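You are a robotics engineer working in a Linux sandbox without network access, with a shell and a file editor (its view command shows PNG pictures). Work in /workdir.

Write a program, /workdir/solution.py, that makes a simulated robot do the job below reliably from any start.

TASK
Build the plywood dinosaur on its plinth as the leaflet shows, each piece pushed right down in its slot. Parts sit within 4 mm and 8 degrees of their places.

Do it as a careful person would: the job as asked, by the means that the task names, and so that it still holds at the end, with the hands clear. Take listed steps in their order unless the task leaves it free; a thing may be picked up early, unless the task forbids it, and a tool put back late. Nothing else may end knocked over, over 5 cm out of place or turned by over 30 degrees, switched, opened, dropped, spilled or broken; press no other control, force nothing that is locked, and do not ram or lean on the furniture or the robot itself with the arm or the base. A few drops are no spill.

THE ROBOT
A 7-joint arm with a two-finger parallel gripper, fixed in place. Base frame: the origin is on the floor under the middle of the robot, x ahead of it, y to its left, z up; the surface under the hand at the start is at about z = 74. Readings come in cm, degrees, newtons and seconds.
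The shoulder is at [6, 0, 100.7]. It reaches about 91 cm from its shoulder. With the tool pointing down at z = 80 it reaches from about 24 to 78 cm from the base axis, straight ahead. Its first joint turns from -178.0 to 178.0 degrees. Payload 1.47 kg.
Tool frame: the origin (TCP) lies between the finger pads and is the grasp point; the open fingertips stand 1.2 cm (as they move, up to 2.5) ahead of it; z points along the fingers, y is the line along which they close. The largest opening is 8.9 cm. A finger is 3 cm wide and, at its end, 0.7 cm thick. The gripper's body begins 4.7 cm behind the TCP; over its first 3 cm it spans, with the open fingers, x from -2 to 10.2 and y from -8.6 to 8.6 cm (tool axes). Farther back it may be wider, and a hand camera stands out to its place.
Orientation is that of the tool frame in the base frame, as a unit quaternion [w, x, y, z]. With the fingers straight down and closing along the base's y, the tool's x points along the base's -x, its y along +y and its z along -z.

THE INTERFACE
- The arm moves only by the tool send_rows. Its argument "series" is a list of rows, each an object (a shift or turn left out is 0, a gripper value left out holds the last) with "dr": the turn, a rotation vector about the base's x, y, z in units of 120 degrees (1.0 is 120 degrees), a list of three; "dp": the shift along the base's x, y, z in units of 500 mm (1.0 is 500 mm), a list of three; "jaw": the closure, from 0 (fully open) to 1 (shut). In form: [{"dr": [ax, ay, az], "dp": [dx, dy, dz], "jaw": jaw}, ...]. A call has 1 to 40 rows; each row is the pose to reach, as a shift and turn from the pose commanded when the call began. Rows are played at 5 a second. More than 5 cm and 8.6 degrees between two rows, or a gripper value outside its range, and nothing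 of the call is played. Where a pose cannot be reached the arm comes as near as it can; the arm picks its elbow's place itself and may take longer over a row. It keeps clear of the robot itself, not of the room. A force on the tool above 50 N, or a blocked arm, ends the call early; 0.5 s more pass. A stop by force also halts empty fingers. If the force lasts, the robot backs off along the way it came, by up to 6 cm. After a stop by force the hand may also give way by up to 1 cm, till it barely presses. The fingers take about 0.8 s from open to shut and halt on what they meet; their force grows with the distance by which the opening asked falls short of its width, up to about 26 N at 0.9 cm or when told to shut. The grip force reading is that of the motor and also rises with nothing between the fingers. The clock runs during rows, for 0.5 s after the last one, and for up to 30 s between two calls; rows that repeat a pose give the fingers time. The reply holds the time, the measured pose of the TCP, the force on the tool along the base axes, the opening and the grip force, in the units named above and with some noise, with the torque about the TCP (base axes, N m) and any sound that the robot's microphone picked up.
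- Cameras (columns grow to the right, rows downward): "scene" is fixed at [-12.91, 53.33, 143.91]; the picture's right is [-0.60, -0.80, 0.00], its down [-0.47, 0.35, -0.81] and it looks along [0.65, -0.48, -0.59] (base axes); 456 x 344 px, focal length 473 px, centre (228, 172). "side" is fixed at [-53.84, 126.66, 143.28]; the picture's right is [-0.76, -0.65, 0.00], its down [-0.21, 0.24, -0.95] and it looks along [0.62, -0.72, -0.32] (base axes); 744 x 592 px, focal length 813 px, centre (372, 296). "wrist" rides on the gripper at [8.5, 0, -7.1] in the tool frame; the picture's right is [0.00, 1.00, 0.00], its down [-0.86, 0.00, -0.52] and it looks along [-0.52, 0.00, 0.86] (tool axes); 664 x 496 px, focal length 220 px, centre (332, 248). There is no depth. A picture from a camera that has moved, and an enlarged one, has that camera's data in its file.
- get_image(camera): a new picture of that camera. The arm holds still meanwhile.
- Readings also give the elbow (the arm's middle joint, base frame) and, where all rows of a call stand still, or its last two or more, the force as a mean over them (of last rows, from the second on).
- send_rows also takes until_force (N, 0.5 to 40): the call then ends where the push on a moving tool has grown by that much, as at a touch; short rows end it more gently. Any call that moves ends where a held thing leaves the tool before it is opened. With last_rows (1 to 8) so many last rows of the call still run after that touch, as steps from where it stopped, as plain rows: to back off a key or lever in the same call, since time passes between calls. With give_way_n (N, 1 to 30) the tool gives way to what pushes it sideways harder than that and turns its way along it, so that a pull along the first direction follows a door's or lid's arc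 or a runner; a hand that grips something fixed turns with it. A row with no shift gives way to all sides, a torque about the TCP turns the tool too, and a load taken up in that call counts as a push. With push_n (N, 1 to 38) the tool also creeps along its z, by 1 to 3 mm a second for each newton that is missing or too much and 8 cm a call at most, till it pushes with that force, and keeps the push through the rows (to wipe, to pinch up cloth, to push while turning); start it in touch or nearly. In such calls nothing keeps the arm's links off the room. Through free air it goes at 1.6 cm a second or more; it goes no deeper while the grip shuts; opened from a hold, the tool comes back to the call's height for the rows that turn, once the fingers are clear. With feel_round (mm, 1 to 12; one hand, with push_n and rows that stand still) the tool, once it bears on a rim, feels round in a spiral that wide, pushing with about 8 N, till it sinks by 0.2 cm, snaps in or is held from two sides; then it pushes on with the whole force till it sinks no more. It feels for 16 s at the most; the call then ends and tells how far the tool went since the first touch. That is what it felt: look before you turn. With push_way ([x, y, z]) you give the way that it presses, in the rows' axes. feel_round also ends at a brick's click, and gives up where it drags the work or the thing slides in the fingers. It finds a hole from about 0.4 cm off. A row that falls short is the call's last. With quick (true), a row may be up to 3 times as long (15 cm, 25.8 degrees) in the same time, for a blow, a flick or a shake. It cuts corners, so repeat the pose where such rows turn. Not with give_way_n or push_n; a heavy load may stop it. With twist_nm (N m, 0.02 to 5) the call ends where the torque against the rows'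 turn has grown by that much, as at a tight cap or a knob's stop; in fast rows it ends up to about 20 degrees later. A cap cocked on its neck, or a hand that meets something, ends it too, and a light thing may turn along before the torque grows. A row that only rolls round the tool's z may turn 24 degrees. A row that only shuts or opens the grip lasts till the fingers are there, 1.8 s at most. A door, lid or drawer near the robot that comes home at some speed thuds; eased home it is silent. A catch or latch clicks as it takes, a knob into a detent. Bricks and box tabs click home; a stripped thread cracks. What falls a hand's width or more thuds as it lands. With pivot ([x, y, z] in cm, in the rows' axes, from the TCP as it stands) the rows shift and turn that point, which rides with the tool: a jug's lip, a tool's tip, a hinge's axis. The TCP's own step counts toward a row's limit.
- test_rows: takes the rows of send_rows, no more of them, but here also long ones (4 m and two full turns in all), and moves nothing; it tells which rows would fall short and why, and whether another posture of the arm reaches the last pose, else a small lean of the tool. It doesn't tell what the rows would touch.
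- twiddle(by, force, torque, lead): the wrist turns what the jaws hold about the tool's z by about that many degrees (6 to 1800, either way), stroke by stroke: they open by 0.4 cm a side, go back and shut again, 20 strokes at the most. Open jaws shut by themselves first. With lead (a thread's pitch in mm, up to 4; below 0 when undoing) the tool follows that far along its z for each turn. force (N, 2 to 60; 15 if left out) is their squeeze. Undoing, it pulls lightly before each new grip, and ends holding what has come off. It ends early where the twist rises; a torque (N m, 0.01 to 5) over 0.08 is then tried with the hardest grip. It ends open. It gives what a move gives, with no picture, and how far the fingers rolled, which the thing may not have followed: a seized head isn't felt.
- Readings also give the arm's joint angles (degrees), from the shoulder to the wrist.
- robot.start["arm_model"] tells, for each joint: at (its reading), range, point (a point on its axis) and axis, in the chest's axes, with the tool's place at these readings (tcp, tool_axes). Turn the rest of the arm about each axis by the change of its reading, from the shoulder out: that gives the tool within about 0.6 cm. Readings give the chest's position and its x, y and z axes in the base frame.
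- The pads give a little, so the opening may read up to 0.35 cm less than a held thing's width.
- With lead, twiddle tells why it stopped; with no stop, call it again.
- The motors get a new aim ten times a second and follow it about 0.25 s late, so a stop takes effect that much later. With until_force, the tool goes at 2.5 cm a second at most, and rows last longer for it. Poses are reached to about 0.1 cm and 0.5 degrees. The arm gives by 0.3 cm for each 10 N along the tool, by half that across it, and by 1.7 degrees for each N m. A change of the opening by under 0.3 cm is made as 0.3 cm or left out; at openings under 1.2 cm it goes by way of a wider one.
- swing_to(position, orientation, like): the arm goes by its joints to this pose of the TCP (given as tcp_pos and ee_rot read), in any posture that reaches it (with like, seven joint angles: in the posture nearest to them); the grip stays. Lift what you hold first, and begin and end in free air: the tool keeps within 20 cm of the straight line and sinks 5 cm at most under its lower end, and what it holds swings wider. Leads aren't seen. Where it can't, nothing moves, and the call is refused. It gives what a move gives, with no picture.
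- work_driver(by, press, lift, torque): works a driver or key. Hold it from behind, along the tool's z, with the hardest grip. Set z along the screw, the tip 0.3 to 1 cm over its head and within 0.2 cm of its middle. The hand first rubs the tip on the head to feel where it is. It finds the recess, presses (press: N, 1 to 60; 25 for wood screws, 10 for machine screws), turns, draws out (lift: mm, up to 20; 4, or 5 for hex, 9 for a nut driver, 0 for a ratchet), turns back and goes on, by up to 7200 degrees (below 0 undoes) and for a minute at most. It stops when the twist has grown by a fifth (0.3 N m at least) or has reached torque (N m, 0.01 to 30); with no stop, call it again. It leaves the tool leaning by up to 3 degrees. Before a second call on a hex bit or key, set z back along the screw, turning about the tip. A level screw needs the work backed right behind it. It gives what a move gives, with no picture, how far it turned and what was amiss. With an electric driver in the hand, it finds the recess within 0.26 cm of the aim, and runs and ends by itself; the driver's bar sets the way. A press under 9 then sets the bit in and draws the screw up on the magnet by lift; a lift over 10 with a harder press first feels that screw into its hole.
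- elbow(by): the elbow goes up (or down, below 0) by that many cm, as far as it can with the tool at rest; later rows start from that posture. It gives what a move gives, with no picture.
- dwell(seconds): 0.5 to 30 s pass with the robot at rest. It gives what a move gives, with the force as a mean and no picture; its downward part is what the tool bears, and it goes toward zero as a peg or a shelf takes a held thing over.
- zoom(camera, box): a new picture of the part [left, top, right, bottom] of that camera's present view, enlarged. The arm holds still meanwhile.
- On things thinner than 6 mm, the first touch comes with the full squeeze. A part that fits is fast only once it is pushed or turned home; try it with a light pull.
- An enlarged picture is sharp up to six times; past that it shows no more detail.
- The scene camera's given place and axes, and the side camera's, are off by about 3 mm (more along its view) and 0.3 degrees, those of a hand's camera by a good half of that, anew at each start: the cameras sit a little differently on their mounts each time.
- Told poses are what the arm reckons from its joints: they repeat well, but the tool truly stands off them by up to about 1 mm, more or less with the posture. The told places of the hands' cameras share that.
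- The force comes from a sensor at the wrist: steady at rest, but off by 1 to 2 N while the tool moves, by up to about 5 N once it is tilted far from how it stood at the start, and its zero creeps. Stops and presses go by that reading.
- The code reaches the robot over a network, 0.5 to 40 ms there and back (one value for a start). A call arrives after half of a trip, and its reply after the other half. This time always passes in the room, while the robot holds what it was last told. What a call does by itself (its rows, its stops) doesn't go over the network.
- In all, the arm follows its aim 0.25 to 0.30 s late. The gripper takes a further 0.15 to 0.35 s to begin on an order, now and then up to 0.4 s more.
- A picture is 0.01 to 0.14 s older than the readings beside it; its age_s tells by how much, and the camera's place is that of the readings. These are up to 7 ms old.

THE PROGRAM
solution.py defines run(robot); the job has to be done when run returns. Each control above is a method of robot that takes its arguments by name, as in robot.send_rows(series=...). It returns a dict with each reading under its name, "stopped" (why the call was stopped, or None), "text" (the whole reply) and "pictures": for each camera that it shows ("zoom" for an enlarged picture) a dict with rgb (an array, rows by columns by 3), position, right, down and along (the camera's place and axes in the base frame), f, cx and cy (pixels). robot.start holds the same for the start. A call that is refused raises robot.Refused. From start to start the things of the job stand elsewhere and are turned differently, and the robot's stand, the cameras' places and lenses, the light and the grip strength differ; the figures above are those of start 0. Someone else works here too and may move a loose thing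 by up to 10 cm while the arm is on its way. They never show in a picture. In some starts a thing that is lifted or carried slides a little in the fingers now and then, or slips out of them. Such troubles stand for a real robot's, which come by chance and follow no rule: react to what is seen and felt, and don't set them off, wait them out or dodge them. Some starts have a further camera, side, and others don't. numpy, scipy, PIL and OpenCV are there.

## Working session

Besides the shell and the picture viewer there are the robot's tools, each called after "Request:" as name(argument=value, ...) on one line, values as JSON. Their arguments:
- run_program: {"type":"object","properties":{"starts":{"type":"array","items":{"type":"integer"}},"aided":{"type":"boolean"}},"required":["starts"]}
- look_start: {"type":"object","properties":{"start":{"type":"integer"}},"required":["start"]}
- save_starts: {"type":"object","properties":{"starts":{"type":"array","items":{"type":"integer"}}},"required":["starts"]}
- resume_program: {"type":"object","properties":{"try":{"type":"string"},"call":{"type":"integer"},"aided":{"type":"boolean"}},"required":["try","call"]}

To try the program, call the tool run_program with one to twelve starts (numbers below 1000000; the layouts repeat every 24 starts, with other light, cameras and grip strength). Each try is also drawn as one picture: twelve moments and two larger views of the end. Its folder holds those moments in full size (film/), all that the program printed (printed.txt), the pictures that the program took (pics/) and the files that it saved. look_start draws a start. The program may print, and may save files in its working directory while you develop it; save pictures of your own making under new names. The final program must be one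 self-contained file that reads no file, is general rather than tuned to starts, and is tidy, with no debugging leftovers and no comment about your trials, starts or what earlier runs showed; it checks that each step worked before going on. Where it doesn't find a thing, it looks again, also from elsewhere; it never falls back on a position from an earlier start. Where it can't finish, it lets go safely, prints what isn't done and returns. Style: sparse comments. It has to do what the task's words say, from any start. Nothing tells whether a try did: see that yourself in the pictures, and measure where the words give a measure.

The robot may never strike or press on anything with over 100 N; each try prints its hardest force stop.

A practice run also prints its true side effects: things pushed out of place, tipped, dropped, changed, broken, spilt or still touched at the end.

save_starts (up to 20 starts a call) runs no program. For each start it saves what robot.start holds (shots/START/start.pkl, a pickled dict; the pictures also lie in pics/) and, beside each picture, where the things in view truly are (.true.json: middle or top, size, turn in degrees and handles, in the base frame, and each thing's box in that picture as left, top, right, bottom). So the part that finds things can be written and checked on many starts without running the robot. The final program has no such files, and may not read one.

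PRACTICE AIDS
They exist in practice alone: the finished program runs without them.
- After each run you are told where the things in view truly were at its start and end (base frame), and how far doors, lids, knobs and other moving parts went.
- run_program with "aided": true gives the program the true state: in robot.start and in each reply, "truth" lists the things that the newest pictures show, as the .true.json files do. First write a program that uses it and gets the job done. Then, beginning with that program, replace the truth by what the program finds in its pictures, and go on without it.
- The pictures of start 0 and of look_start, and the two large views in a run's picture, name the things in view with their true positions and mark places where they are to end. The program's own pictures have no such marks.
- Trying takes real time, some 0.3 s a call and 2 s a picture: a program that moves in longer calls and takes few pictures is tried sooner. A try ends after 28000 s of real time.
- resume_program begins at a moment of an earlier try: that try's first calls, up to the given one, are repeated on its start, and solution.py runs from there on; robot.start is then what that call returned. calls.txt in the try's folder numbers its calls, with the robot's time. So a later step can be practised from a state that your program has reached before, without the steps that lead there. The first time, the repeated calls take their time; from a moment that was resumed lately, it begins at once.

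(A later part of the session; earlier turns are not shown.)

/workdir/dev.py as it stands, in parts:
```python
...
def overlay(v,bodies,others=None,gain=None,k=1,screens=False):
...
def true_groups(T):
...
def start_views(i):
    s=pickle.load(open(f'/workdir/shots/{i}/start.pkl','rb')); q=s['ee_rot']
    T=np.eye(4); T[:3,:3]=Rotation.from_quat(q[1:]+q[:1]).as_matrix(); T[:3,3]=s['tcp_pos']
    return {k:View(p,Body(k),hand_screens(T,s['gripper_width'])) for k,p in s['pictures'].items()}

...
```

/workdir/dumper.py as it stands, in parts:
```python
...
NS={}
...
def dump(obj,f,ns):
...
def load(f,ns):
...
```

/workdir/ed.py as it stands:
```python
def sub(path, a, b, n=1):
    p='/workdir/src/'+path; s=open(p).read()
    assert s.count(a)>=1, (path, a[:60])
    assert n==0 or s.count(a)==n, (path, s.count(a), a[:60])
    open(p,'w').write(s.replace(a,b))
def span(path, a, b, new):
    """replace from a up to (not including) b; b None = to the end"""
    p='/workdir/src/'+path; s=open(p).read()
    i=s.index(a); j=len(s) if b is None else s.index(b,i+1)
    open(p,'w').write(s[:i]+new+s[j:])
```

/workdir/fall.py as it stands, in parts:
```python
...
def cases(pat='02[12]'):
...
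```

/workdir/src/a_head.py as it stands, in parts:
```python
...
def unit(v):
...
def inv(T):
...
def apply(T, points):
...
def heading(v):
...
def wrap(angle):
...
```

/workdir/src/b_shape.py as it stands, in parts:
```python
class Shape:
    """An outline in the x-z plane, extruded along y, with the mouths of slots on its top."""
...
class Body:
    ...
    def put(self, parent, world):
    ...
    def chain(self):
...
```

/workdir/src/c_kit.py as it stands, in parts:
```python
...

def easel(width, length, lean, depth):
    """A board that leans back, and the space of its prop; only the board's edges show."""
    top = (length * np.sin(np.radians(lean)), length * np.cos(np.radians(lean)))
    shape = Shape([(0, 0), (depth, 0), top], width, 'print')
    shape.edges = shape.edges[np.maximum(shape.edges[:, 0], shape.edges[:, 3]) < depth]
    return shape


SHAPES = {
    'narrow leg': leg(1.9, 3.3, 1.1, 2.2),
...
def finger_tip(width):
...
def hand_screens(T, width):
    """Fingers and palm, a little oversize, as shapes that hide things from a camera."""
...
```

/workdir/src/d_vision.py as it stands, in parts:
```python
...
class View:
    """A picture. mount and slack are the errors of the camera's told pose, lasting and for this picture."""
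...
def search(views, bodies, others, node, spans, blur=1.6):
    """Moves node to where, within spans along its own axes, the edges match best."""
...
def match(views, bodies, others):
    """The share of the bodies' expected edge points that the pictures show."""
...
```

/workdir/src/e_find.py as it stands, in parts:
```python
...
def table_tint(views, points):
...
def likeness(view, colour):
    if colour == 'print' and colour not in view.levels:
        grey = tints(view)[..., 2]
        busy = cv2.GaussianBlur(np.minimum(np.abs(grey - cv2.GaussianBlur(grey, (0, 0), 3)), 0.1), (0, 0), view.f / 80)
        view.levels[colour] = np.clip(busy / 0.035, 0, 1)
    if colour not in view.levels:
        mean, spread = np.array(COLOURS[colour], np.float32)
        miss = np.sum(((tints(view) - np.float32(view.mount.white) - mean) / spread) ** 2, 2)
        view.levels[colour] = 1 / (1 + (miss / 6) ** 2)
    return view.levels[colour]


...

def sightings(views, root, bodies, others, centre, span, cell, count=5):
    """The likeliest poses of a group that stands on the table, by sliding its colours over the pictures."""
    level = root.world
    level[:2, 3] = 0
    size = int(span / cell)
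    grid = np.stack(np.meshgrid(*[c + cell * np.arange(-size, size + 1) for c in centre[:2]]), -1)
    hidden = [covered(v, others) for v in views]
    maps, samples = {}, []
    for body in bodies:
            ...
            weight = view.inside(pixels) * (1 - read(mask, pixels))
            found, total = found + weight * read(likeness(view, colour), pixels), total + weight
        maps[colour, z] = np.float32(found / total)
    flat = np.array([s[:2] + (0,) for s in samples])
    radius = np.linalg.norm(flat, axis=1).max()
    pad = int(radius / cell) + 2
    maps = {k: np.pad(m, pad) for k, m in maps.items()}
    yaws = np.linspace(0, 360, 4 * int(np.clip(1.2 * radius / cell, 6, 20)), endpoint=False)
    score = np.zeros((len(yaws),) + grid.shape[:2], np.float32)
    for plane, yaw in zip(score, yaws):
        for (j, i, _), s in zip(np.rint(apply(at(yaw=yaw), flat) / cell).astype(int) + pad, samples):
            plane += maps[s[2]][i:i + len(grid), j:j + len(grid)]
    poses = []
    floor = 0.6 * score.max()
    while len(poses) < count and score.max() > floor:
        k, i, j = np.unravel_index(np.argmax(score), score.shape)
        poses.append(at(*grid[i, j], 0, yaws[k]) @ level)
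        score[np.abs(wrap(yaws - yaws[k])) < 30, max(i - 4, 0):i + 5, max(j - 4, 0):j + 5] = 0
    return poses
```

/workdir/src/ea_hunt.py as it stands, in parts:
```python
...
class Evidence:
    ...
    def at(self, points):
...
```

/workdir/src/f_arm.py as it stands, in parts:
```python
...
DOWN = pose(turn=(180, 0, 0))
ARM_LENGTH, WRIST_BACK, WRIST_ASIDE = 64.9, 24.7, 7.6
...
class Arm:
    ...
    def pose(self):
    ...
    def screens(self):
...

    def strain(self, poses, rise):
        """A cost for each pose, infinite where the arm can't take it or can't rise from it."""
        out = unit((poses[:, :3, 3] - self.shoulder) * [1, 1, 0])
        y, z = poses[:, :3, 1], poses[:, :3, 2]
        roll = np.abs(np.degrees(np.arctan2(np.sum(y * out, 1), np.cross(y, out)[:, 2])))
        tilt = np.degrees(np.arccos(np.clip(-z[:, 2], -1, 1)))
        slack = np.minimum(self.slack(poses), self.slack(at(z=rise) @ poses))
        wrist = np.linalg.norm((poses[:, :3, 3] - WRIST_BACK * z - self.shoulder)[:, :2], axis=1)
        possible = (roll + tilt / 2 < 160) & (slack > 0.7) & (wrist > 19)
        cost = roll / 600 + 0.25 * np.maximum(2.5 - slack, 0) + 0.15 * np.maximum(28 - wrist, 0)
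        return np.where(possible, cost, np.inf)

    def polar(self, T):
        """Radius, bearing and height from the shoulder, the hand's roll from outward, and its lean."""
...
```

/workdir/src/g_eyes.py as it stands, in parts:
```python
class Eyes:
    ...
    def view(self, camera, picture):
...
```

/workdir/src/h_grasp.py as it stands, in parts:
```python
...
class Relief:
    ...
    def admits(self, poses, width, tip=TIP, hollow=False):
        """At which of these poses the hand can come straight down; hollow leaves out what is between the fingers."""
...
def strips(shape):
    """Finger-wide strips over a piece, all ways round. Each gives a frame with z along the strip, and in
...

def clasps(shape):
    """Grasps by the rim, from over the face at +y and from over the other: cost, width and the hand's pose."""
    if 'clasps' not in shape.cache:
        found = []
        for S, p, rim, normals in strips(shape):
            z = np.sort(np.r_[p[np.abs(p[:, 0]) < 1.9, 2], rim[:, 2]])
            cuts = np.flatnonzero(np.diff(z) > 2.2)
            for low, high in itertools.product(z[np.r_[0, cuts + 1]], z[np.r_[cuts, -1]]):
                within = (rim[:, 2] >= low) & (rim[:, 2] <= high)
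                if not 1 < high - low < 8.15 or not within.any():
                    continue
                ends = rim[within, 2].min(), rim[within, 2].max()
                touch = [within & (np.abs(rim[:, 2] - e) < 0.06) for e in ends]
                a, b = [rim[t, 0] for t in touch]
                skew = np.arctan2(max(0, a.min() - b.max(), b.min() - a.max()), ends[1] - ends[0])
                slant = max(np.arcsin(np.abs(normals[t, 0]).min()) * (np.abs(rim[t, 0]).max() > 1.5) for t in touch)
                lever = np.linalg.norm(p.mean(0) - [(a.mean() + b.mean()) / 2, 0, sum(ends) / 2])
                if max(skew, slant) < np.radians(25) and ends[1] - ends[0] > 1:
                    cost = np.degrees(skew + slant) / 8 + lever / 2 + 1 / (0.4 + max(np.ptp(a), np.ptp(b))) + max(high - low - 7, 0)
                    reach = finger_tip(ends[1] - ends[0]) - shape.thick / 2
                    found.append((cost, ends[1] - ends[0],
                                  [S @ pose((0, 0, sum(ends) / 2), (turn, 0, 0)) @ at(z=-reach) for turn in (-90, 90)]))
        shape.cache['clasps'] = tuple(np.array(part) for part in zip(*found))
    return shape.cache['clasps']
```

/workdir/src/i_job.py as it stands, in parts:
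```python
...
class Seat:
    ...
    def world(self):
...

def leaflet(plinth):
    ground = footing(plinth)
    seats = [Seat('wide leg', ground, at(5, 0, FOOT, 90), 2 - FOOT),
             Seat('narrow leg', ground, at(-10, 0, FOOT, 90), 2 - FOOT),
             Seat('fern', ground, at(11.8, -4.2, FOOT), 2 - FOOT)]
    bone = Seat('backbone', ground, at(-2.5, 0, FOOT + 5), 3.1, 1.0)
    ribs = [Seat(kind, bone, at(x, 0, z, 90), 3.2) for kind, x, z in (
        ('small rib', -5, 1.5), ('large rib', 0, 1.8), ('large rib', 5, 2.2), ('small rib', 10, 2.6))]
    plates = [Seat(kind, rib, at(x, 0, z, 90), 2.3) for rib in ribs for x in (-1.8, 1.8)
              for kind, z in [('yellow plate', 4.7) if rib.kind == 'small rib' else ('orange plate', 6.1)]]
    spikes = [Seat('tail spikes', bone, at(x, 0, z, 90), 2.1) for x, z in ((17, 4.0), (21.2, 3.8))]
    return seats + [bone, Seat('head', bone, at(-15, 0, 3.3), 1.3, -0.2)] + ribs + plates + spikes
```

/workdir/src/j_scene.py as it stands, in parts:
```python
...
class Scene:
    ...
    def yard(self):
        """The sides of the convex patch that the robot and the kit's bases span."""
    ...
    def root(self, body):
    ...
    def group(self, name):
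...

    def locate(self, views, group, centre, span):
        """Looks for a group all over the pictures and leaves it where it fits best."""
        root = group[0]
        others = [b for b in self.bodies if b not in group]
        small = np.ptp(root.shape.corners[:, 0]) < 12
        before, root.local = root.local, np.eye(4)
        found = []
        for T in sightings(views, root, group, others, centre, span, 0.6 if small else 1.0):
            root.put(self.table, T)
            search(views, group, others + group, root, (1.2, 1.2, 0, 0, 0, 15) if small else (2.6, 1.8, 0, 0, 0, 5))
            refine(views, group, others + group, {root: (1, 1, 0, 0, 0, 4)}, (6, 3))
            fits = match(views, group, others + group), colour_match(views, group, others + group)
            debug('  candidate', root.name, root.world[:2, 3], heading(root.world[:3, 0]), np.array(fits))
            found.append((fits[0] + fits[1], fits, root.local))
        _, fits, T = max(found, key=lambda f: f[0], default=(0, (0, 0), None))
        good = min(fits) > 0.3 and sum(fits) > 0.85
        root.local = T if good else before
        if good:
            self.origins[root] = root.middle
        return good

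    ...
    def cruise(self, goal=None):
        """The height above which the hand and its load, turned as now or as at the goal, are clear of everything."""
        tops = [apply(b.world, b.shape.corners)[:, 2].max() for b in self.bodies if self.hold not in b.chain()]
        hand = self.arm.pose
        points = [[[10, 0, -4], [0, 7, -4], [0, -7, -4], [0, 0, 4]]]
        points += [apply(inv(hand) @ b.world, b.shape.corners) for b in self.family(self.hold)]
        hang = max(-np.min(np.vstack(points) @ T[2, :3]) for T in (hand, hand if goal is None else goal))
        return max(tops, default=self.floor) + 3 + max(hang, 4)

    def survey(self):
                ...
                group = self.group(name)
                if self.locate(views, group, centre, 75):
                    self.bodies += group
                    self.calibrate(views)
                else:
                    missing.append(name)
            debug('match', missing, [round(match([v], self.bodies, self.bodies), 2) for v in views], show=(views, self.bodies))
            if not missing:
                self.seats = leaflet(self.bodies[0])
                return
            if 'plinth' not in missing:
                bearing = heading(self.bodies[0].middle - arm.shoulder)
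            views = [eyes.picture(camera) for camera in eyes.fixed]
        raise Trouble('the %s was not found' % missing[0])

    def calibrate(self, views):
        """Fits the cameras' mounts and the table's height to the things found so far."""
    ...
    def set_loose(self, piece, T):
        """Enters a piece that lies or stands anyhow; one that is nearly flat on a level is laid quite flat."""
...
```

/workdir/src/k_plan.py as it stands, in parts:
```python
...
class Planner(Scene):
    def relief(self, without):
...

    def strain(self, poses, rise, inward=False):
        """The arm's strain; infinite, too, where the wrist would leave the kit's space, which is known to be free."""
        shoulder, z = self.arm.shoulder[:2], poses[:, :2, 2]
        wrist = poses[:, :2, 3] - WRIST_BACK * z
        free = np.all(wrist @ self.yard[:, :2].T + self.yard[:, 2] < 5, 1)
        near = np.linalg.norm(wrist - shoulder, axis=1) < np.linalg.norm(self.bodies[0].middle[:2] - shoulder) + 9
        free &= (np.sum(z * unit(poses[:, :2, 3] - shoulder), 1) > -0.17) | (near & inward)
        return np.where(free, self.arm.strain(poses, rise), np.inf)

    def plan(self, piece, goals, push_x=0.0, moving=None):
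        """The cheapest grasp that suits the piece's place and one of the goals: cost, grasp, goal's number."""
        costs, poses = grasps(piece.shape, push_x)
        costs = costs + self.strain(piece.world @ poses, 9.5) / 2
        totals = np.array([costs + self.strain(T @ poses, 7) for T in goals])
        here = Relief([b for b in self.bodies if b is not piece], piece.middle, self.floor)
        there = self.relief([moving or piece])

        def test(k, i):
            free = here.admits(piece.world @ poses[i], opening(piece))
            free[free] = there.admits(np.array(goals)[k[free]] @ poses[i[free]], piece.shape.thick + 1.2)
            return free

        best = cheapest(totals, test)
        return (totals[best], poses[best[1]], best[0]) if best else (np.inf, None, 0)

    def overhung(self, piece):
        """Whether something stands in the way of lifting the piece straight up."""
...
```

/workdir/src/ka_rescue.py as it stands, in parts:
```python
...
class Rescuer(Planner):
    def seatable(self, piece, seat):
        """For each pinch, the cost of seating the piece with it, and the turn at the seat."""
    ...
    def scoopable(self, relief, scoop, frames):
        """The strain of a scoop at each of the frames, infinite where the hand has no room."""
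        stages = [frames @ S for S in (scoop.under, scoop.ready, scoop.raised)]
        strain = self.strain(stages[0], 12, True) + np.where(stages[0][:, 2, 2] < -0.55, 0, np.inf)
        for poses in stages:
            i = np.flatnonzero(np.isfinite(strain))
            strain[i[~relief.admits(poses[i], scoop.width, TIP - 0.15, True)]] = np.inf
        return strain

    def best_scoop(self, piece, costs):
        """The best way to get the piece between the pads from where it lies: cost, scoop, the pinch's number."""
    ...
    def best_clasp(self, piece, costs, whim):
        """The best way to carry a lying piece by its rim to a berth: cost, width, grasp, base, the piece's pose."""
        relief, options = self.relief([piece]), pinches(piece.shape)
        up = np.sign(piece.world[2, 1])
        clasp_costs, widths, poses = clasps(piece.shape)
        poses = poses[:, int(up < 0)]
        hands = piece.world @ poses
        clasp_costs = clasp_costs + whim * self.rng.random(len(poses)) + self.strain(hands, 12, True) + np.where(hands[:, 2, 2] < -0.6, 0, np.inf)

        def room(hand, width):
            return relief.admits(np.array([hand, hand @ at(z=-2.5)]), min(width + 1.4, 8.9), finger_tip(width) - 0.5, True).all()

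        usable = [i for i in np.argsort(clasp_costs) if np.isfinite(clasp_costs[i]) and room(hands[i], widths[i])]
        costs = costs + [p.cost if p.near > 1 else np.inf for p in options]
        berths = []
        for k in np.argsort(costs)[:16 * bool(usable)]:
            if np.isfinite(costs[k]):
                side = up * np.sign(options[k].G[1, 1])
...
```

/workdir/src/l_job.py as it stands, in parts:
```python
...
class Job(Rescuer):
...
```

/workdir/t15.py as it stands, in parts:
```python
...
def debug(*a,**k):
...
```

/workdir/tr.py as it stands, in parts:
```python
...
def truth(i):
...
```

View /workdir/v/a.png

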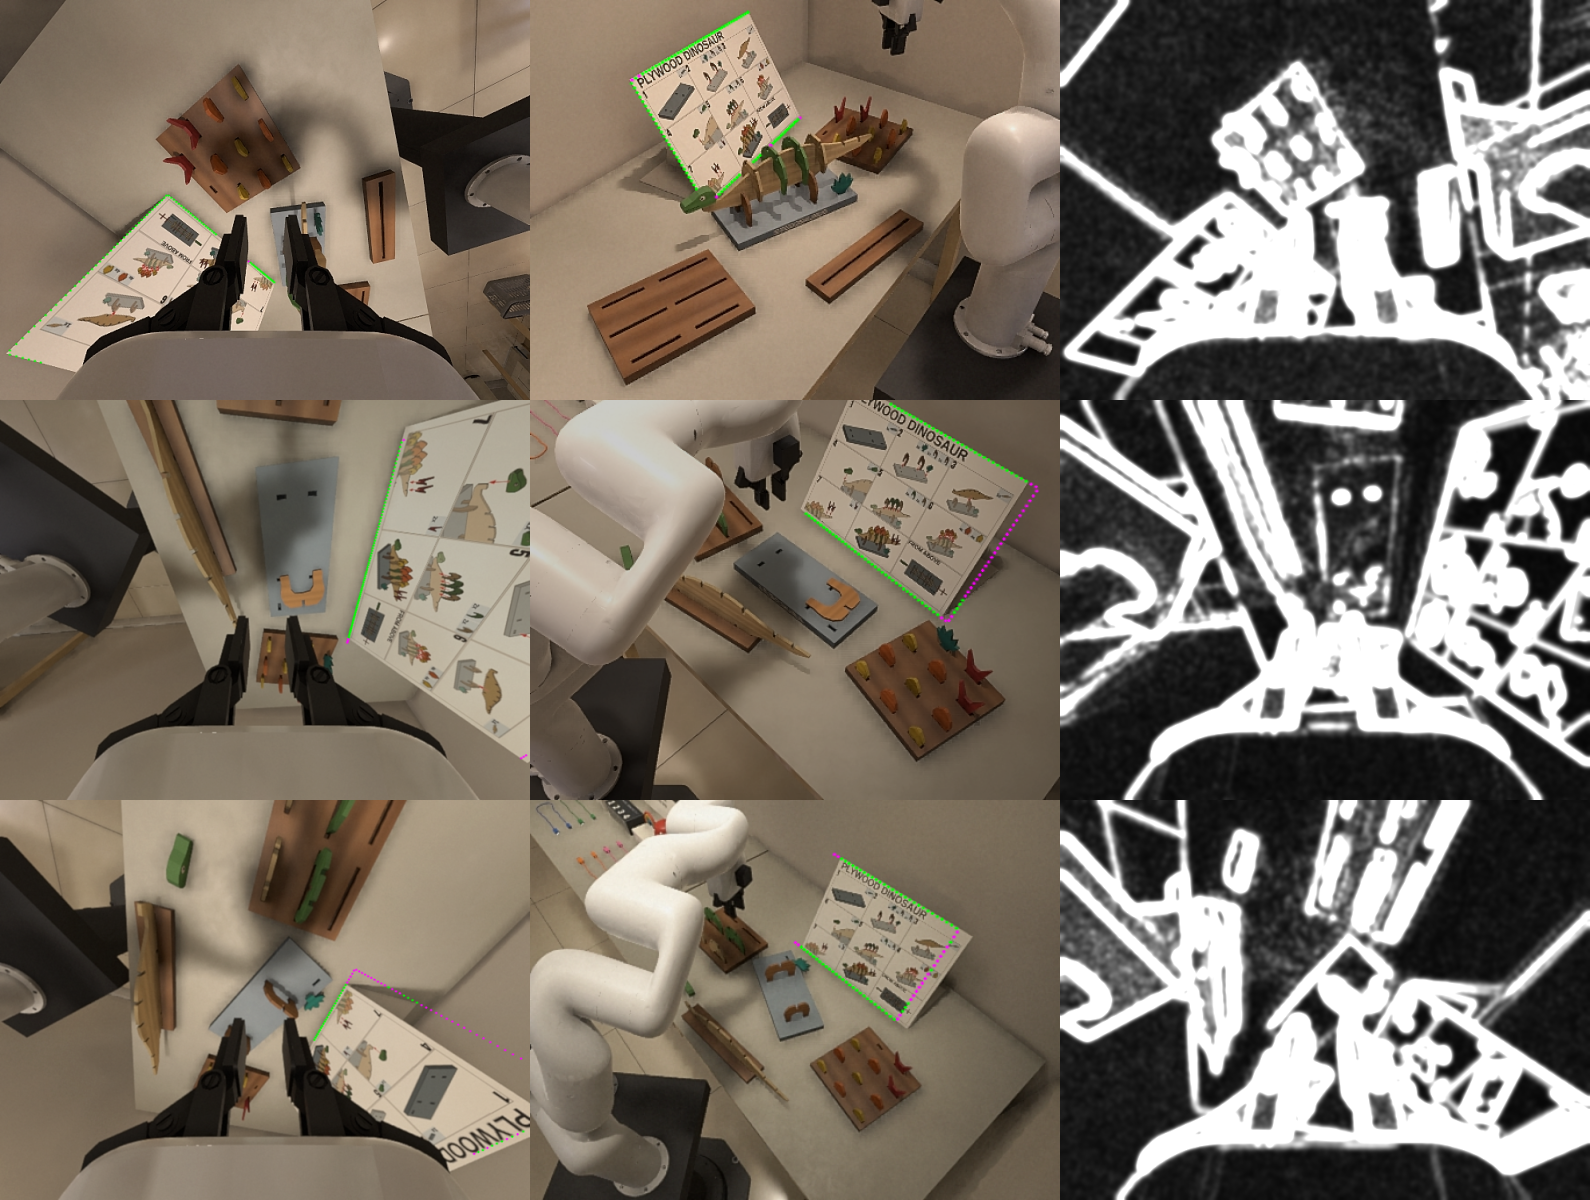

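```bash
cd /workdir && python3 - <<'E'
from ed import *
span('c_kit.py','def easel(','SHAPES = {','''def easel(width, length, lean, depth):
    """A board that leans back, and the space of its prop; only the board's edges show."""
    top = (length * np.sin(np.radians(lean)), length * np.cos(np.radians(lean)) + 0.6)
    shape = Shape([(0, 0.6), (depth, 0.6), top], width, 'print')
    shape.edges = shape.edges[np.maximum(shape.edges[:, 0], shape.edges[:, 3]) < depth]
    return shape


''')
sub('e_find.py','view.f / 80','view.f / 50')
sub('j_scene.py','''        small = np.ptp(root.shape.corners[:, 0]) < 12
''','''        size = np.ptp(root.shape.corners[:, :2], axis=0)
        small = size.max() < 12
''')
sub('j_scene.py','''            search(views, group, others + group, root, (1.2, 1.2, 0, 0, 0, 15) if small else (2.6, 1.8, 0, 0, 0, 5))
''','''            spans = (1.2, 1.2, 0, 0, 0, 15) if small else (*np.maximum(size / 10, 1.8), 0, 0, 0, 5)
            search(views, group, others + group, root, spans)
''')
sub('j_scene.py','''                self.seats = leaflet(self.bodies[0])
                return
''','''                self.seats = seating(self.bodies[0])
                leaflet = self.group('leaflet')
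                self.bodies += leaflet * self.locate(views, leaflet, self.bodies[0].middle, 45)
                debug('leaflet', len(self.bodies), show=(views, self.bodies))
                return
''')
sub('i_job.py','def leaflet(plinth):','def seating(plinth):')
sub('j_scene.py','''        good = min(fits) > 0.3 and sum(fits) > 0.85''','''        good = bool(min(fits) > 0.3 and sum(fits) > 0.85)''')
sub('j_scene.py','''        tops = [apply(b.world, b.shape.corners)[:, 2].max() for b in self.bodies if self.hold not in b.chain()]
''','''        tops = [apply(b.world, b.shape.corners)[:, 2].max() for b in self.bodies
                if self.hold not in b.chain() and b.name != 'leaflet']
''')
span('k_plan.py','    def strain(self','    def plan(self','''    def strain(self, poses, rise):
        """The arm's strain; infinite, too, where the wrist would leave the kit's space, which is known to be free."""
        wrist = poses[:, :2, 3] - WRIST_BACK * poses[:, :2, 2]
        free = np.all(wrist @ self.yard[:, :2].T + self.yard[:, 2] < 5, 1)
        inward = -np.sum(poses[:, :2, 2] * unit(poses[:, :2, 3] - self.arm.shoulder[:2]), 1)
        return np.where(free, self.arm.strain(poses, rise) + 4 * np.maximum(inward - 0.17, 0), np.inf)

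''')
sub('ka_rescue.py',', 12, True)',', 12)',2)
span('h_grasp.py','def clasps(shape)',None,'''def rim_holds(points, rim, normals, half):
    """Where fingers that reach half to either side can close on the rim within a strip: cost and both ends."""
    inside = np.abs(rim[:, 0]) < half
    rim, normals = rim[inside], normals[inside]
    z = np.sort(np.r_[points[np.abs(points[:, 0]) < half + 0.3, 2], rim[:, 2]])
    cuts = np.flatnonzero(np.diff(z) > 2.2)
    for low, high in itertools.product(z[np.r_[0, cuts + 1]], z[np.r_[cuts, -1]]) if len(rim) else []:
        within = (rim[:, 2] >= low) & (rim[:, 2] <= high)
        if not 1 < high - low < 8.15 or not within.any():
            continue
        ends = rim[within, 2].min(), rim[within, 2].max()
        touch = [within & (np.abs(rim[:, 2] - e) < 0.06) for e in ends]
        a, b = [rim[t, 0] for t in touch]
        skew = np.arctan2(max(0, a.min() - b.max(), b.min() - a.max()), ends[1] - ends[0])
        slant = max(np.arcsin(np.abs(normals[t, 0]).min()) * (np.abs(rim[t, 0]).max() > min(half - 0.1, 2 * half - 1))
                    for t in touch)
        lever = np.linalg.norm(points.mean(0) - [(a.mean() + b.mean()) / 2, 0, sum(ends) / 2])
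        if max(skew, slant) < np.radians(25) and ends[1] - ends[0] > 1:
            yield (np.degrees(skew + slant) / 8 + lever / 2 + 1 / (0.4 + max(np.ptp(a), np.ptp(b)))
                   + max(high - low - 7, 0)), ends


def clasps(shape):
    """Grasps by the rim: cost, width, and the hand's pose from over the face at +y and from over the other.
    A hand that leans holds the rim with a corner of each fingertip."""
    if 'clasps' not in shape.cache:
        found = []
        for (S, points, rim, normals), lean in itertools.product(strips(shape), (0, 22, 42)):
            a = np.radians(lean)
            half = min(1.6, shape.thick / np.sin(2 * a + 1e-6))
            for (cost, ends), side in itertools.product(rim_holds(points, rim, normals, half), (1, -1)[:1 + (lean > 0)]):
                width = ends[1] - ends[0]
                hand = (pose((side * (shape.thick * np.tan(a) - half), 0, shape.thick / 2), (0, side * lean, 0))
                        @ at(1.6 * side, 0, -finger_tip(width)))
                found.append((cost + lean / 15, width,
                              [S @ pose((0, 0, sum(ends) / 2), (turn, 0, 0)) @ hand for turn in (-90, 90)]))
        shape.cache['clasps'] = tuple(np.array(part) for part in zip(*found))
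    return shape.cache['clasps']


''')
span('ka_rescue.py','        def room(hand, width)','        costs = costs + [p.cost if','''        def room(hand, width):
            poses = np.array([hand, hand @ at(z=-2.5)])
            return relief.admits(poses, min(width + 1.4, 8.9), finger_tip(width) - 0.55, True).all()

        order = np.argsort(clasp_costs)[:np.isfinite(clasp_costs).sum()]
        usable = list(itertools.islice((i for i in order if room(hands[i], widths[i])), 300))
''')
E
cat > t11.py <<'E'
from fall import *
import time,os
C=cases(); F=pickle.load(open('v/found.pk','rb')); ks=[int(a) for a in sys.argv[1:]] or range(len(C)+4)
X=[('026_start4',25,23),('026_start29',20,18),('026_start0',15,13),('026_start9',5,3)]
def setup(k):
    if k>=len(C):
        r,a,b=X[k-len(C)]; job,piece,seat=load(r,a); views=load(r,b)[1]; m=1
    else:
        job,views,piece,centre,T=load(*C[k]); P,m=F[k]
        job.set_loose(piece,P); job.bodies.append(piece)
        seat=[s for s in job.seats if s.piece is None][0]
    g=job.group('leaflet')
    if job.locate(views,g,job.bodies[0].middle,45): job.bodies+=g
    else: print('no leaflet')
    job.rng=np.random.default_rng(0)
    return job,piece,seat,m,views
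if __name__=='__main__':
  for k in ks:
    job,piece,seat,m,_=setup(k)
    if m<.35: continue
    t=time.time(); costs,turns=job.seatable(piece,seat)
    c,sc,i=job.best_scoop(piece,costs); out='r%.0f slope %2.0f%s'%(job.arm.polar(at(*piece.middle)@DOWN)[0],90-np.degrees(np.arcsin(abs(piece.world[2,1]))),' OVER'*int(job.overhung(piece)))
    if sc: out+=' S%.1f a%d'%(c,sc.angle)
    r=job.best_clasp(piece,costs,0)
    if r: out+=' C%.1f w%.1f l%.0f'%(r[0],r[1],np.degrees(np.arccos(min(1,abs(r[2][1,2])))))
    if not sc and not r:
        c,sc,i=job.best_scoop(piece,np.zeros(len(costs)))
        out+=' ANY %.1f'%c
    print(k,piece.name,out,'t%.0f'%(time.time()-t),end=' | ')
E
time python3 t11.py
```

```text
no leaflet
0 wide leg r61 slope 16 C3.9 w3.6 l0 t4 | no leaflet
1 fern r62 slope 90 S1.2 a0 t0 | no leaflet
2 backbone r39 slope 76 S2.1 a0 C15.3 w1.8 l42 t3 | no leaflet
3 head r60 slope 90 S1.2 a0 C6.1 w6.7 l42 t1 | no leaflet
no leaflet
5 yellow plate r61 slope  0 OVER C2.9 w4.5 l0 t4 | no leaflet
6 orange plate r54 slope 90 S10.1 a0 t0 | 7 tail spikes r57 slope 19 C6.7 w6.7 l0 t2 | no leaflet
8 wide leg r48 slope  0 C4.0 w3.6 l0 t3 | no leaflet
9 fern r50 slope  0 C5.4 w5.1 l0 t3 | no leaflet
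10 backbone r36 slope 16 C9.9 w6.6 l22 t4 | no leaflet
11 head r34 slope 90 S1.2 a0 t0 | no leaflet
12 small rib r56 slope  0 OVER C5.7 w8.0 l0 t4 | no leaflet
13 large rib r59 slope 90 S0.6 a0 t0 | 14 yellow plate r59 slope  0 C3.2 w3.4 l0 t3 | no leaflet
15 orange plate r64 slope  0 C3.0 w4.1 l0 t3 | 16 tail spikes r72 slope 90 ANY 0.9 t0 | no leaflet
17 yellow plate r54 slope 90 S3.0 a0 t0 | no leaflet
18 orange plate r58 slope 90 C8.0 w4.2 l42 t1 | no leaflet
19 tail spikes r66 slope  0 OVER C8.8 w3.6 l0 t2 | no leaflet
20 narrow leg r44 slope 16 C5.9 w8.0 l0 t3 | 21 backbone r44 slope 18 ANY inf t2 | no leaflet
22 head r48 slope 90 S1.2 a0 t0 | no leaflet
23 large rib r57 slope 90 S0.7 a0 C8.9 w4.4 l42 t1 | 24 yellow plate r59 slope  0 C3.1 w4.5 l0 t3 | no leaflet
25 orange plate r58 slope  1 C2.8 w5.6 l0 t3 | no leaflet
26 tail spikes r57 slope  0 OVER C7.4 w5.4 l0 t3 | no leaflet
27 narrow leg r57 slope 64 OVER S1.7 a0 t1 | 28 backbone r39 slope  8 OVER ANY inf t3 | no leaflet
29 head r41 slope 90 S1.2 a0 t0 | no leaflet
30 yellow plate r50 slope 90 S1.0 a0 t0 | no leaflet
31 orange plate r57 slope 90 ANY 0.6 t0 | no leaflet
32 tail spikes r51 slope 18 C7.3 w5.4 l0 t3 | no leaflet
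33 backbone r43 slope  7 C8.9 w8.0 l0 t4 | no leaflet
34 head r56 slope 90 S1.2 a0 t0 | no leaflet
no leaflet
36 large rib r71 slope  0 C3.2 w4.5 l0 t3 | no leaflet
37 yellow plate r63 slope 90 S1.0 a0 t0 | 38 orange plate r63 slope  0 OVER C2.9 w4.1 l0 t3 | no leaflet
39 wide leg r71 slope 82 S0.8 a0 t0 | no leaflet
40 narrow leg r57 slope 90 S0.7 a0 C6.7 w7.4 l42 t1 | no leaflet
41 backbone r44 slope 13 OVER C11.5 w6.6 l22 t4 | no leaflet
42 head r54 slope  0 C2.8 w6.7 l0 t2 | 43 small rib r46 slope 13 OVER C9.2 w7.9 l22 t2 | no leaflet
44 large rib r63 slope 38 OVER C4.9 w4.5 l22 t3 | 46 orange plate r52 slope 90 S0.7 a0 t0 | no leaflet
47 small rib r46 slope 20 ANY inf t6 | no leaflet
48 large rib r48 slope 16 OVER ANY inf t5 | no leaflet
49 yellow plate r54 slope 90 S1.9 a0 t0 | 50 orange plate r52 slope 62 OVER S9.6 a0 t1 | no leaflet
51 tail spikes r60 slope  0 C7.2 w5.4 l0 t2 | no leaflet
52 small rib r45 slope 90 ANY 0.7 t0 | no leaflet
53 large rib r45 slope 17 OVER C7.7 w4.5 l0 t3 | no leaflet
54 yellow plate r53 slope 90 ANY inf t1 | no leaflet
55 orange plate r56 slope 89 OVER ANY inf t1 | 56 tail spikes r62 slope 90 OVER ANY inf t1 | 57 fern r68 slope 26 ANY inf t3 | 58 fern r71 slope 23 C9.8 w5.4 l22 t1 | no leaflet
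59 narrow leg r79 slope 90 ANY 1.0 t0 | 60 wide leg r77 slope  0 OVER ANY inf t5 | 
real	2m34.506s
user	2m37.761s
sys	0m0.400s
```

```bash
cd /workdir && cat > t15.py <<'E'
from fall import *
import dev
C=cases()
def dbg(*a,**k):
    if 'cand' in a[0]: print('   ',a[2],round(a[3]),a[4])
dev.debug=dbg
ims=[]
for k in (0,8,20,33):
    job,views,piece,centre,T=load(*C[k])
    g=job.group('leaflet')
    print(k,job.locate(views,g,job.bodies[0].middle,45),job.bodies[0].middle)
    ims.append(np.hstack([cv2.resize(cv2.cvtColor((255*likeness(v,'print')).astype('u1'),cv2.COLOR_GRAY2BGR),(300,230)) for v in views]))
cv2.imwrite('v/a.png',np.vstack(ims))
E
python3 t15.py
```

```text
    [54.3 66.5] -154 [0.11 0.34]
    [59.72 68.33] -170 [0.16 0.45]
    [58.25 57.92] -162 [0.08 0.19]
    [51.32 58.17] -139 [0.29 0.36]
    [50.49 70.79] -149 [0.16 0.47]
0 False [46.76 42.54 74.79]
    [ 70.02 -12.53] -172 [0.36 0.39]
    [ 80.69 -11.52] 132 [0.07 0.34]
    [ 77.33 -16.73] 141 [0.11 0.55]
    [81.8  -9.23] 131 [0.11 0.37]
    [ 83.48 -12.83] 136 [0.07 0.41]
8 False [53.16 -3.63 75.02]
    [ 7.3  32.96] -65 [0.08 0.65]
    [ 8.46 33.07] -69 [0.11 0.66]
    [56.5  65.02] -171 [0.22 0.12]
    [50.27 60.11] -103 [0.14 0.57]
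    [57.22 57.95] -166 [0.17 0.16]
20 False [34.24 50.2  74.99]
    [59.68 60.29] -170 [0.15 0.56]
    [59.01 65.63] -180 [0.25 0.62]
    [60.52 46.07] -175 [0.11 0.67]
    [61.84 53.61] -172 [0.12 0.61]
    [22.78 28.63] 20 [0.14 0.39]
33 False [46.8  42.47 74.93]
```

View /workdir/v/a.png

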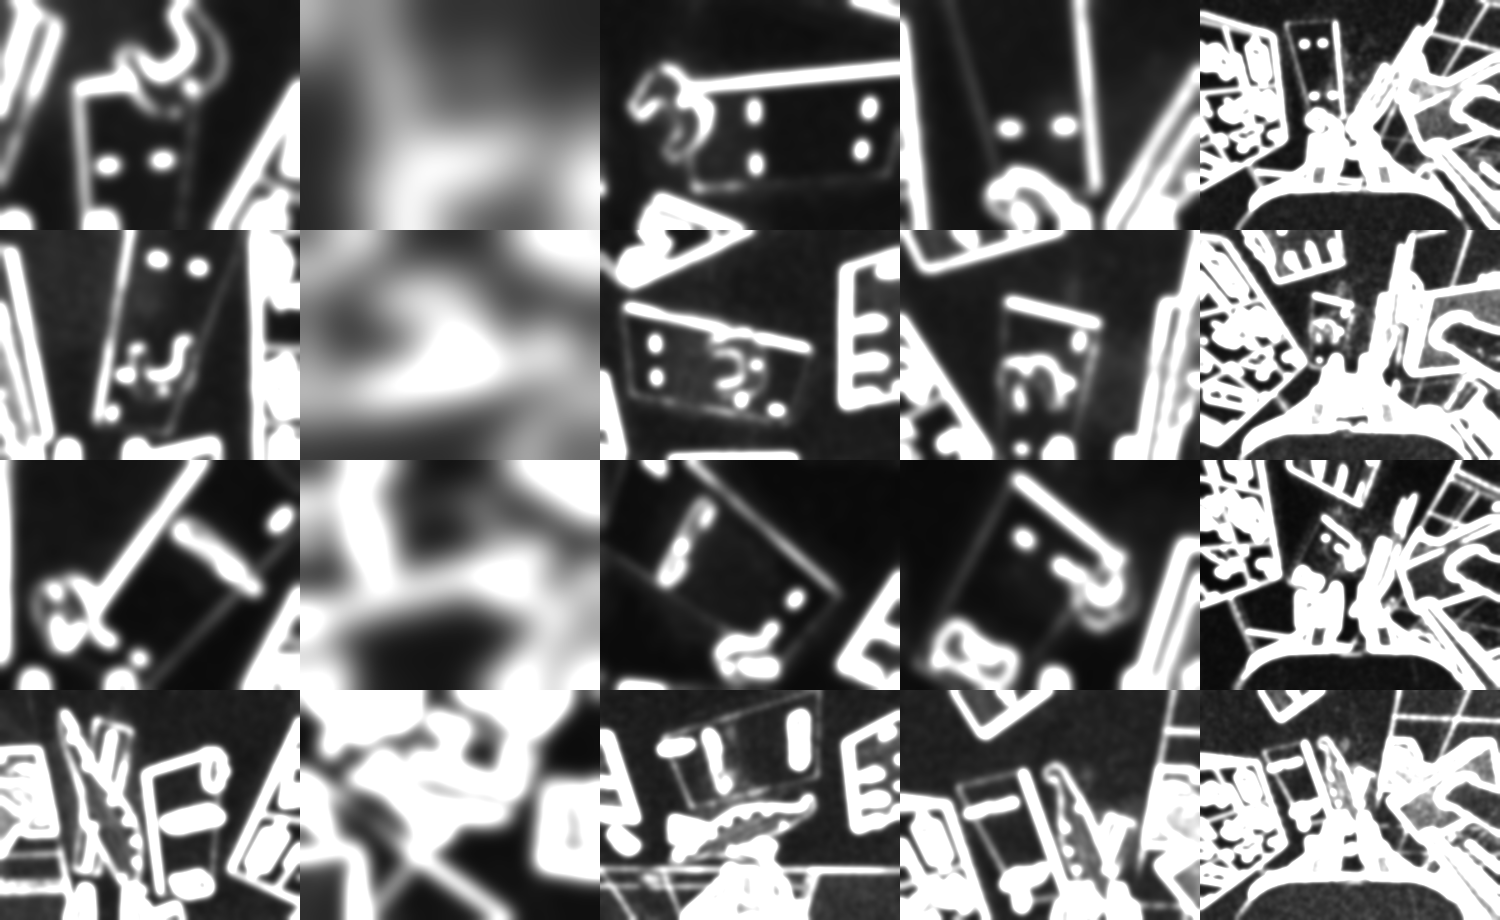

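```bash
cd /workdir && cat fall.py | head -12; cat > t15.py <<'E'
from dev import *
class R: pass
out={}; ims=[]
for i in range(12):
    r=R(); r.start=pickle.load(open(f'shots/{i}/start.pkl','rb'))
    job=Job(r); views=[job.eyes.view(c,p) for c,p in job.eyes.first.items()]
    for n,T in true_groups(truth(i)).items():
        g=job.group(n); g[0].put(job.table,T); job.bodies+=g
    g=job.group('leaflet'); ok=job.locate(views,g,job.bodies[0].middle,45)
    out[i]=g[0].world; print(i,ok,round(match(views,g,job.bodies+g),2),end='; ')
    ims.append(cv2.resize(overlay(views[0],g,job.bodies+g),(400,302),interpolation=cv2.INTER_AREA))
pickle.dump(out,open('v/leaflets.pk','wb'))
cv2.imwrite('v/a.png',np.vstack([np.hstack(ims[i:i+4]) for i in (0,4,8)]))
E
python3 t15.py
```

```text
from dev import *
import re,os
def cases(pat='02[12]'):
    out=[]
    for d in sorted(glob.glob('/workdir/runs/%s_*'%pat)):
        for l in open(d+'/log.txt'):
            m=re.search(r'FALLEN \[(\d+)\]',l)
            if m: out.append((os.path.basename(d),int(m.group(1))))
    return out
if __name__=='__main__':
    C=cases(); print(len(C))
    ims=[]
0 True 0.77; 1 True 0.55; 2 True 0.49; 3 True 0.74; 4 True 0.76; 5 True 0.51; 6 True 0.76; 7 True 0.33; 8 True 0.74; 9 True 0.69; 10 True 0.63; 11 True 0.5; 
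```

View /workdir/v/a.png

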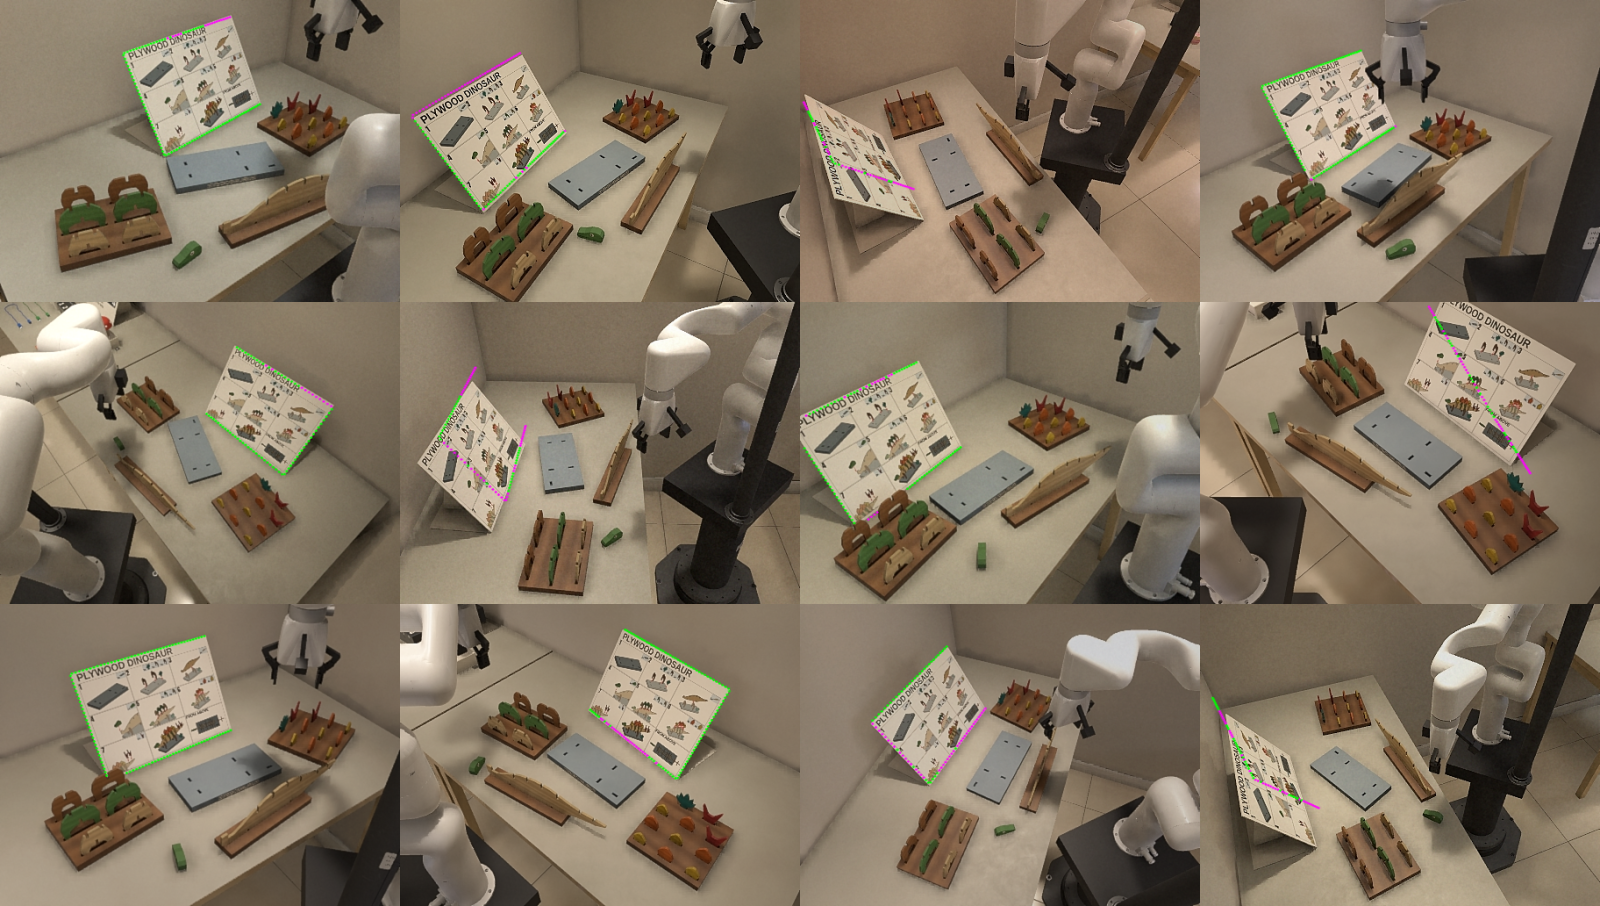

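```bash
cd /workdir && ls runs/028_start7/pics | head -14 | tr '\n' ' '; cat runs/028_start7/pics/00[12]_wrist.json | head -c 600; for i in 0 1 2 3 4 5 6 7 8 9 10 11; do echo -n "$i: "; for d in runs/0{17,18,19,20,21,22,26,28}_start*; do n=${d##*start}; [ $((n%24)) = $i ] && echo -n "${d#runs/} "; done; echo; done
```

```text
000_scene.json 000_scene.png 000_side.json 000_side.png 000_wrist.json 000_wrist.png 002_wrist.json 002_wrist.png 005_wrist.json 005_wrist.png 007_wrist.json 007_wrist.png 011_zoom.json 011_zoom.png {"position": [6.39, 48.77, 110.11], "right": [0.1876, 0.9822, 0.0016], "down": [0.8397, -0.1612, 0.5186], "along": [0.5096, -0.0959, -0.8551], "f": 220.3, "cx": 332.0, "cy": 248.0, "age_s": 0.114}0: 019_start24 020_start0 020_start72 022_start0 022_start72 026_start0 028_start24 
1: 017_start1 026_start49 
2: 017_start2 
3: 018_start3 019_start3 
4: 019_start28 020_start100 020_start28 022_start100 022_start28 022_start76 026_start4 
5: 019_start29 020_start5 020_start53 021_start5 022_start53 026_start29 
6: 018_start6 019_start6 
7: 018_start7 019_start31 028_start7 
8: 018_start8 019_start8 020_start56 022_start56 
9: 018_start9 019_start9 020_start33 022_start33 026_start9 
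10: 018_start10 019_start10 026_start34 028_start34 
11: 019_start11 020_start11 026_start59 028_start59 
```

```bash
cd /workdir && cat > t15.py <<'E'
from dev import *
import json,os
class R: pass
def survey_views(job,d,side=True):
    P=sorted(glob.glob(d+'/pics/*_wrist.json'))[:4]+[d+'/pics/000_scene.json']+[d+'/pics/000_side.json']*side
    views=[]; home=job.arm.pose; off=job.eyes.wrist
    for p in P:
        pic=json.load(open(p)); pic['rgb']=cv2.imread(p[:-4]+'png')[:,:,::-1].copy(); cam=p[:-5].split('_')[-1]
        v=View(pic,job.eyes.mounts[cam])
        v.screens=hand_screens(v.told@inv(off),8.9 if '000_' in p else 2.6) if cam=='wrist' else job.arm.screens()
        views.append(v)
    ahead=np.array([apply(at(*job.arm.shoulder[:2],job.floor,a),[r,0,0]) for r in range(30,72,2) for a in range(-30,91,2)])
    for v in [views[0]]+views[4:]: v.mount.white=table_tint([v],ahead)
    return views
RUNS=['019_start24','017_start1','017_start2','019_start3','019_start28','019_start29','019_start6','028_start7','019_start8','019_start9','028_start34','028_start59']
if __name__=='__main__':
  import dev
  out={}; ims=[]
  for i,d in enumerate(RUNS):
   for side in (0,1):
    r=R(); r.start=pickle.load(open(f'shots/{i}/start.pkl','rb'))
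    job=Job(r); views=survey_views(job,'runs/'+d,side)
    for n,T in true_groups(truth(i)).items():
        g=job.group(n); g[0].put(job.table,T); job.bodies+=g
    job.calibrate(views)
    g=job.group('leaflet'); C=[]; dev.debug=lambda *a,**k: C.append(a[4]) if 'cand' in a[0] else 0
    ok=job.locate(views,g,job.bodies[0].middle,45); C=sorted(C,key=lambda c:-c.sum())
    out[i]=g[0].world; print(i,side,ok,C[0],'r%.0f face %.0f'%(np.linalg.norm(g[0].world[:2,3]-job.arm.shoulder[:2]),wrap(heading(g[0].world[:3,0])-heading(g[0].middle-job.arm.shoulder))),end='; ' if not side else '\n')
    if not side: ims.append(cv2.resize(overlay(views[4],g,job.bodies+g),(400,302),interpolation=cv2.INTER_AREA))
  pickle.dump(out,open('v/leaflets.pk','wb'))
  cv2.imwrite('v/a.png',np.vstack([np.hstack(ims[i:i+4]) for i in (0,4,8)]))
E
python3 t15.py
```

```text
0 0 True [0.4  0.87] r73 face -164; 0 1 True [0.34 0.94] r73 face -169
1 0 True [0.86 0.83] r78 face -11; 1 1 True [0.84 0.85] r78 face -11
2 0 True [0.79 0.92] r70 face 9; 2 1 True [0.69 0.83] r70 face 10
3 0 True [0.46 0.69] r86 face -114; 3 1 True [0.81 0.89] r75 face 10
4 0 True [0.35 0.83] r93 face -121; 4 1 True [0.46 0.9 ] r93 face -122
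5 0 False [0.29 0.85] r6 face -0; 5 1 True [0.77 0.83] r75 face -12
6 0 False [0.28 0.91] r6 face 0; 6 1 True [0.78 0.89] r66 face -6
7 0 False [0.29 0.79] r6 face 0; 7 1 True [0.43 0.85] r88 face -126
8 0 True [0.37 0.82] r87 face 116; 8 1 True [0.82 0.9 ] r70 face -12
9 0 True [0.92 0.89] r64 face -9; 9 1 True [0.88 0.87] r64 face -9
10 0 True [0.89 0.89] r69 face 5; 10 1 True [0.86 0.91] r69 face 5
11 0 True [0.92 0.88] r76 face -2; 11 1 True [0.87 0.89] r76 face -2
```

```bash
cd /workdir && python3 - <<'E'
from ed import *
sub('e_find.py','def sightings(views, root, bodies, others, centre, span, cell, count=5):','def sightings(views, root, bodies, others, centre, span, cell, facing=None):')
sub('e_find.py','''    score = np.zeros((len(yaws),)''','''    if facing is not None:
        yaws = yaws[np.abs(wrap(yaws - facing)) < 35]
    score = np.zeros((len(yaws),)''')
sub('e_find.py','while len(poses) < count and','while len(poses) < (5 if facing is None else 12) and')
sub('j_scene.py','def locate(self, views, group, centre, span):','def locate(self, views, group, centre, span, facing=None, least=0.3):')
sub('j_scene.py','0.6 if small else 1.0):','0.6 if small else 1.0, facing):')
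sub('j_scene.py','min(fits) > 0.3 and','min(fits) > least and')
sub('j_scene.py','''                self.bodies += leaflet * self.locate(views, leaflet, self.bodies[0].middle, 45)
''','''                if self.locate(views, leaflet, self.bodies[0].middle, 45, bearing, 0.6):
                    self.bodies += leaflet
''')
sub('j_scene.py','good = bool(min(fits) > least and sum(fits) > 0.85)','good = min(fits) > least and sum(fits) > 0.85')
E
sed -i 's/job.bodies\[0\].middle,45)/job.bodies[0].middle,45,heading(job.bodies[0].middle-job.arm.shoulder),.6)/' t15.py; python3 t15.py
```

```text
0 0 True [0.75 0.77] r65 face 19; 0 1 True [0.73 0.88] r65 face 18
1 0 True [0.86 0.83] r78 face -11; 1 1 True [0.84 0.85] r78 face -11
2 0 True [0.79 0.92] r70 face 9; 2 1 True [0.69 0.83] r70 face 10
3 0 True [0.86 0.86] r75 face 10; 3 1 True [0.81 0.89] r75 face 10
4 0 True [0.84 0.86] r72 face -0; 4 1 True [0.86 0.9 ] r72 face -0
5 0 True [0.86 0.86] r75 face -12; 5 1 True [0.77 0.83] r75 face -12
6 0 True [0.85 0.86] r66 face -6; 6 1 True [0.78 0.89] r66 face -6
7 0 True [0.85 0.87] r69 face -1; 7 1 True [0.8  0.85] r69 face -1
8 0 True [0.83 0.88] r70 face -12; 8 1 True [0.82 0.9 ] r70 face -12
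9 0 True [0.92 0.89] r64 face -9; 9 1 True [0.88 0.87] r64 face -9
10 0 True [0.89 0.89] r69 face 5; 10 1 True [0.86 0.91] r69 face 5
11 0 True [0.92 0.88] r76 face -2; 11 1 True [0.87 0.89] r76 face -2
```

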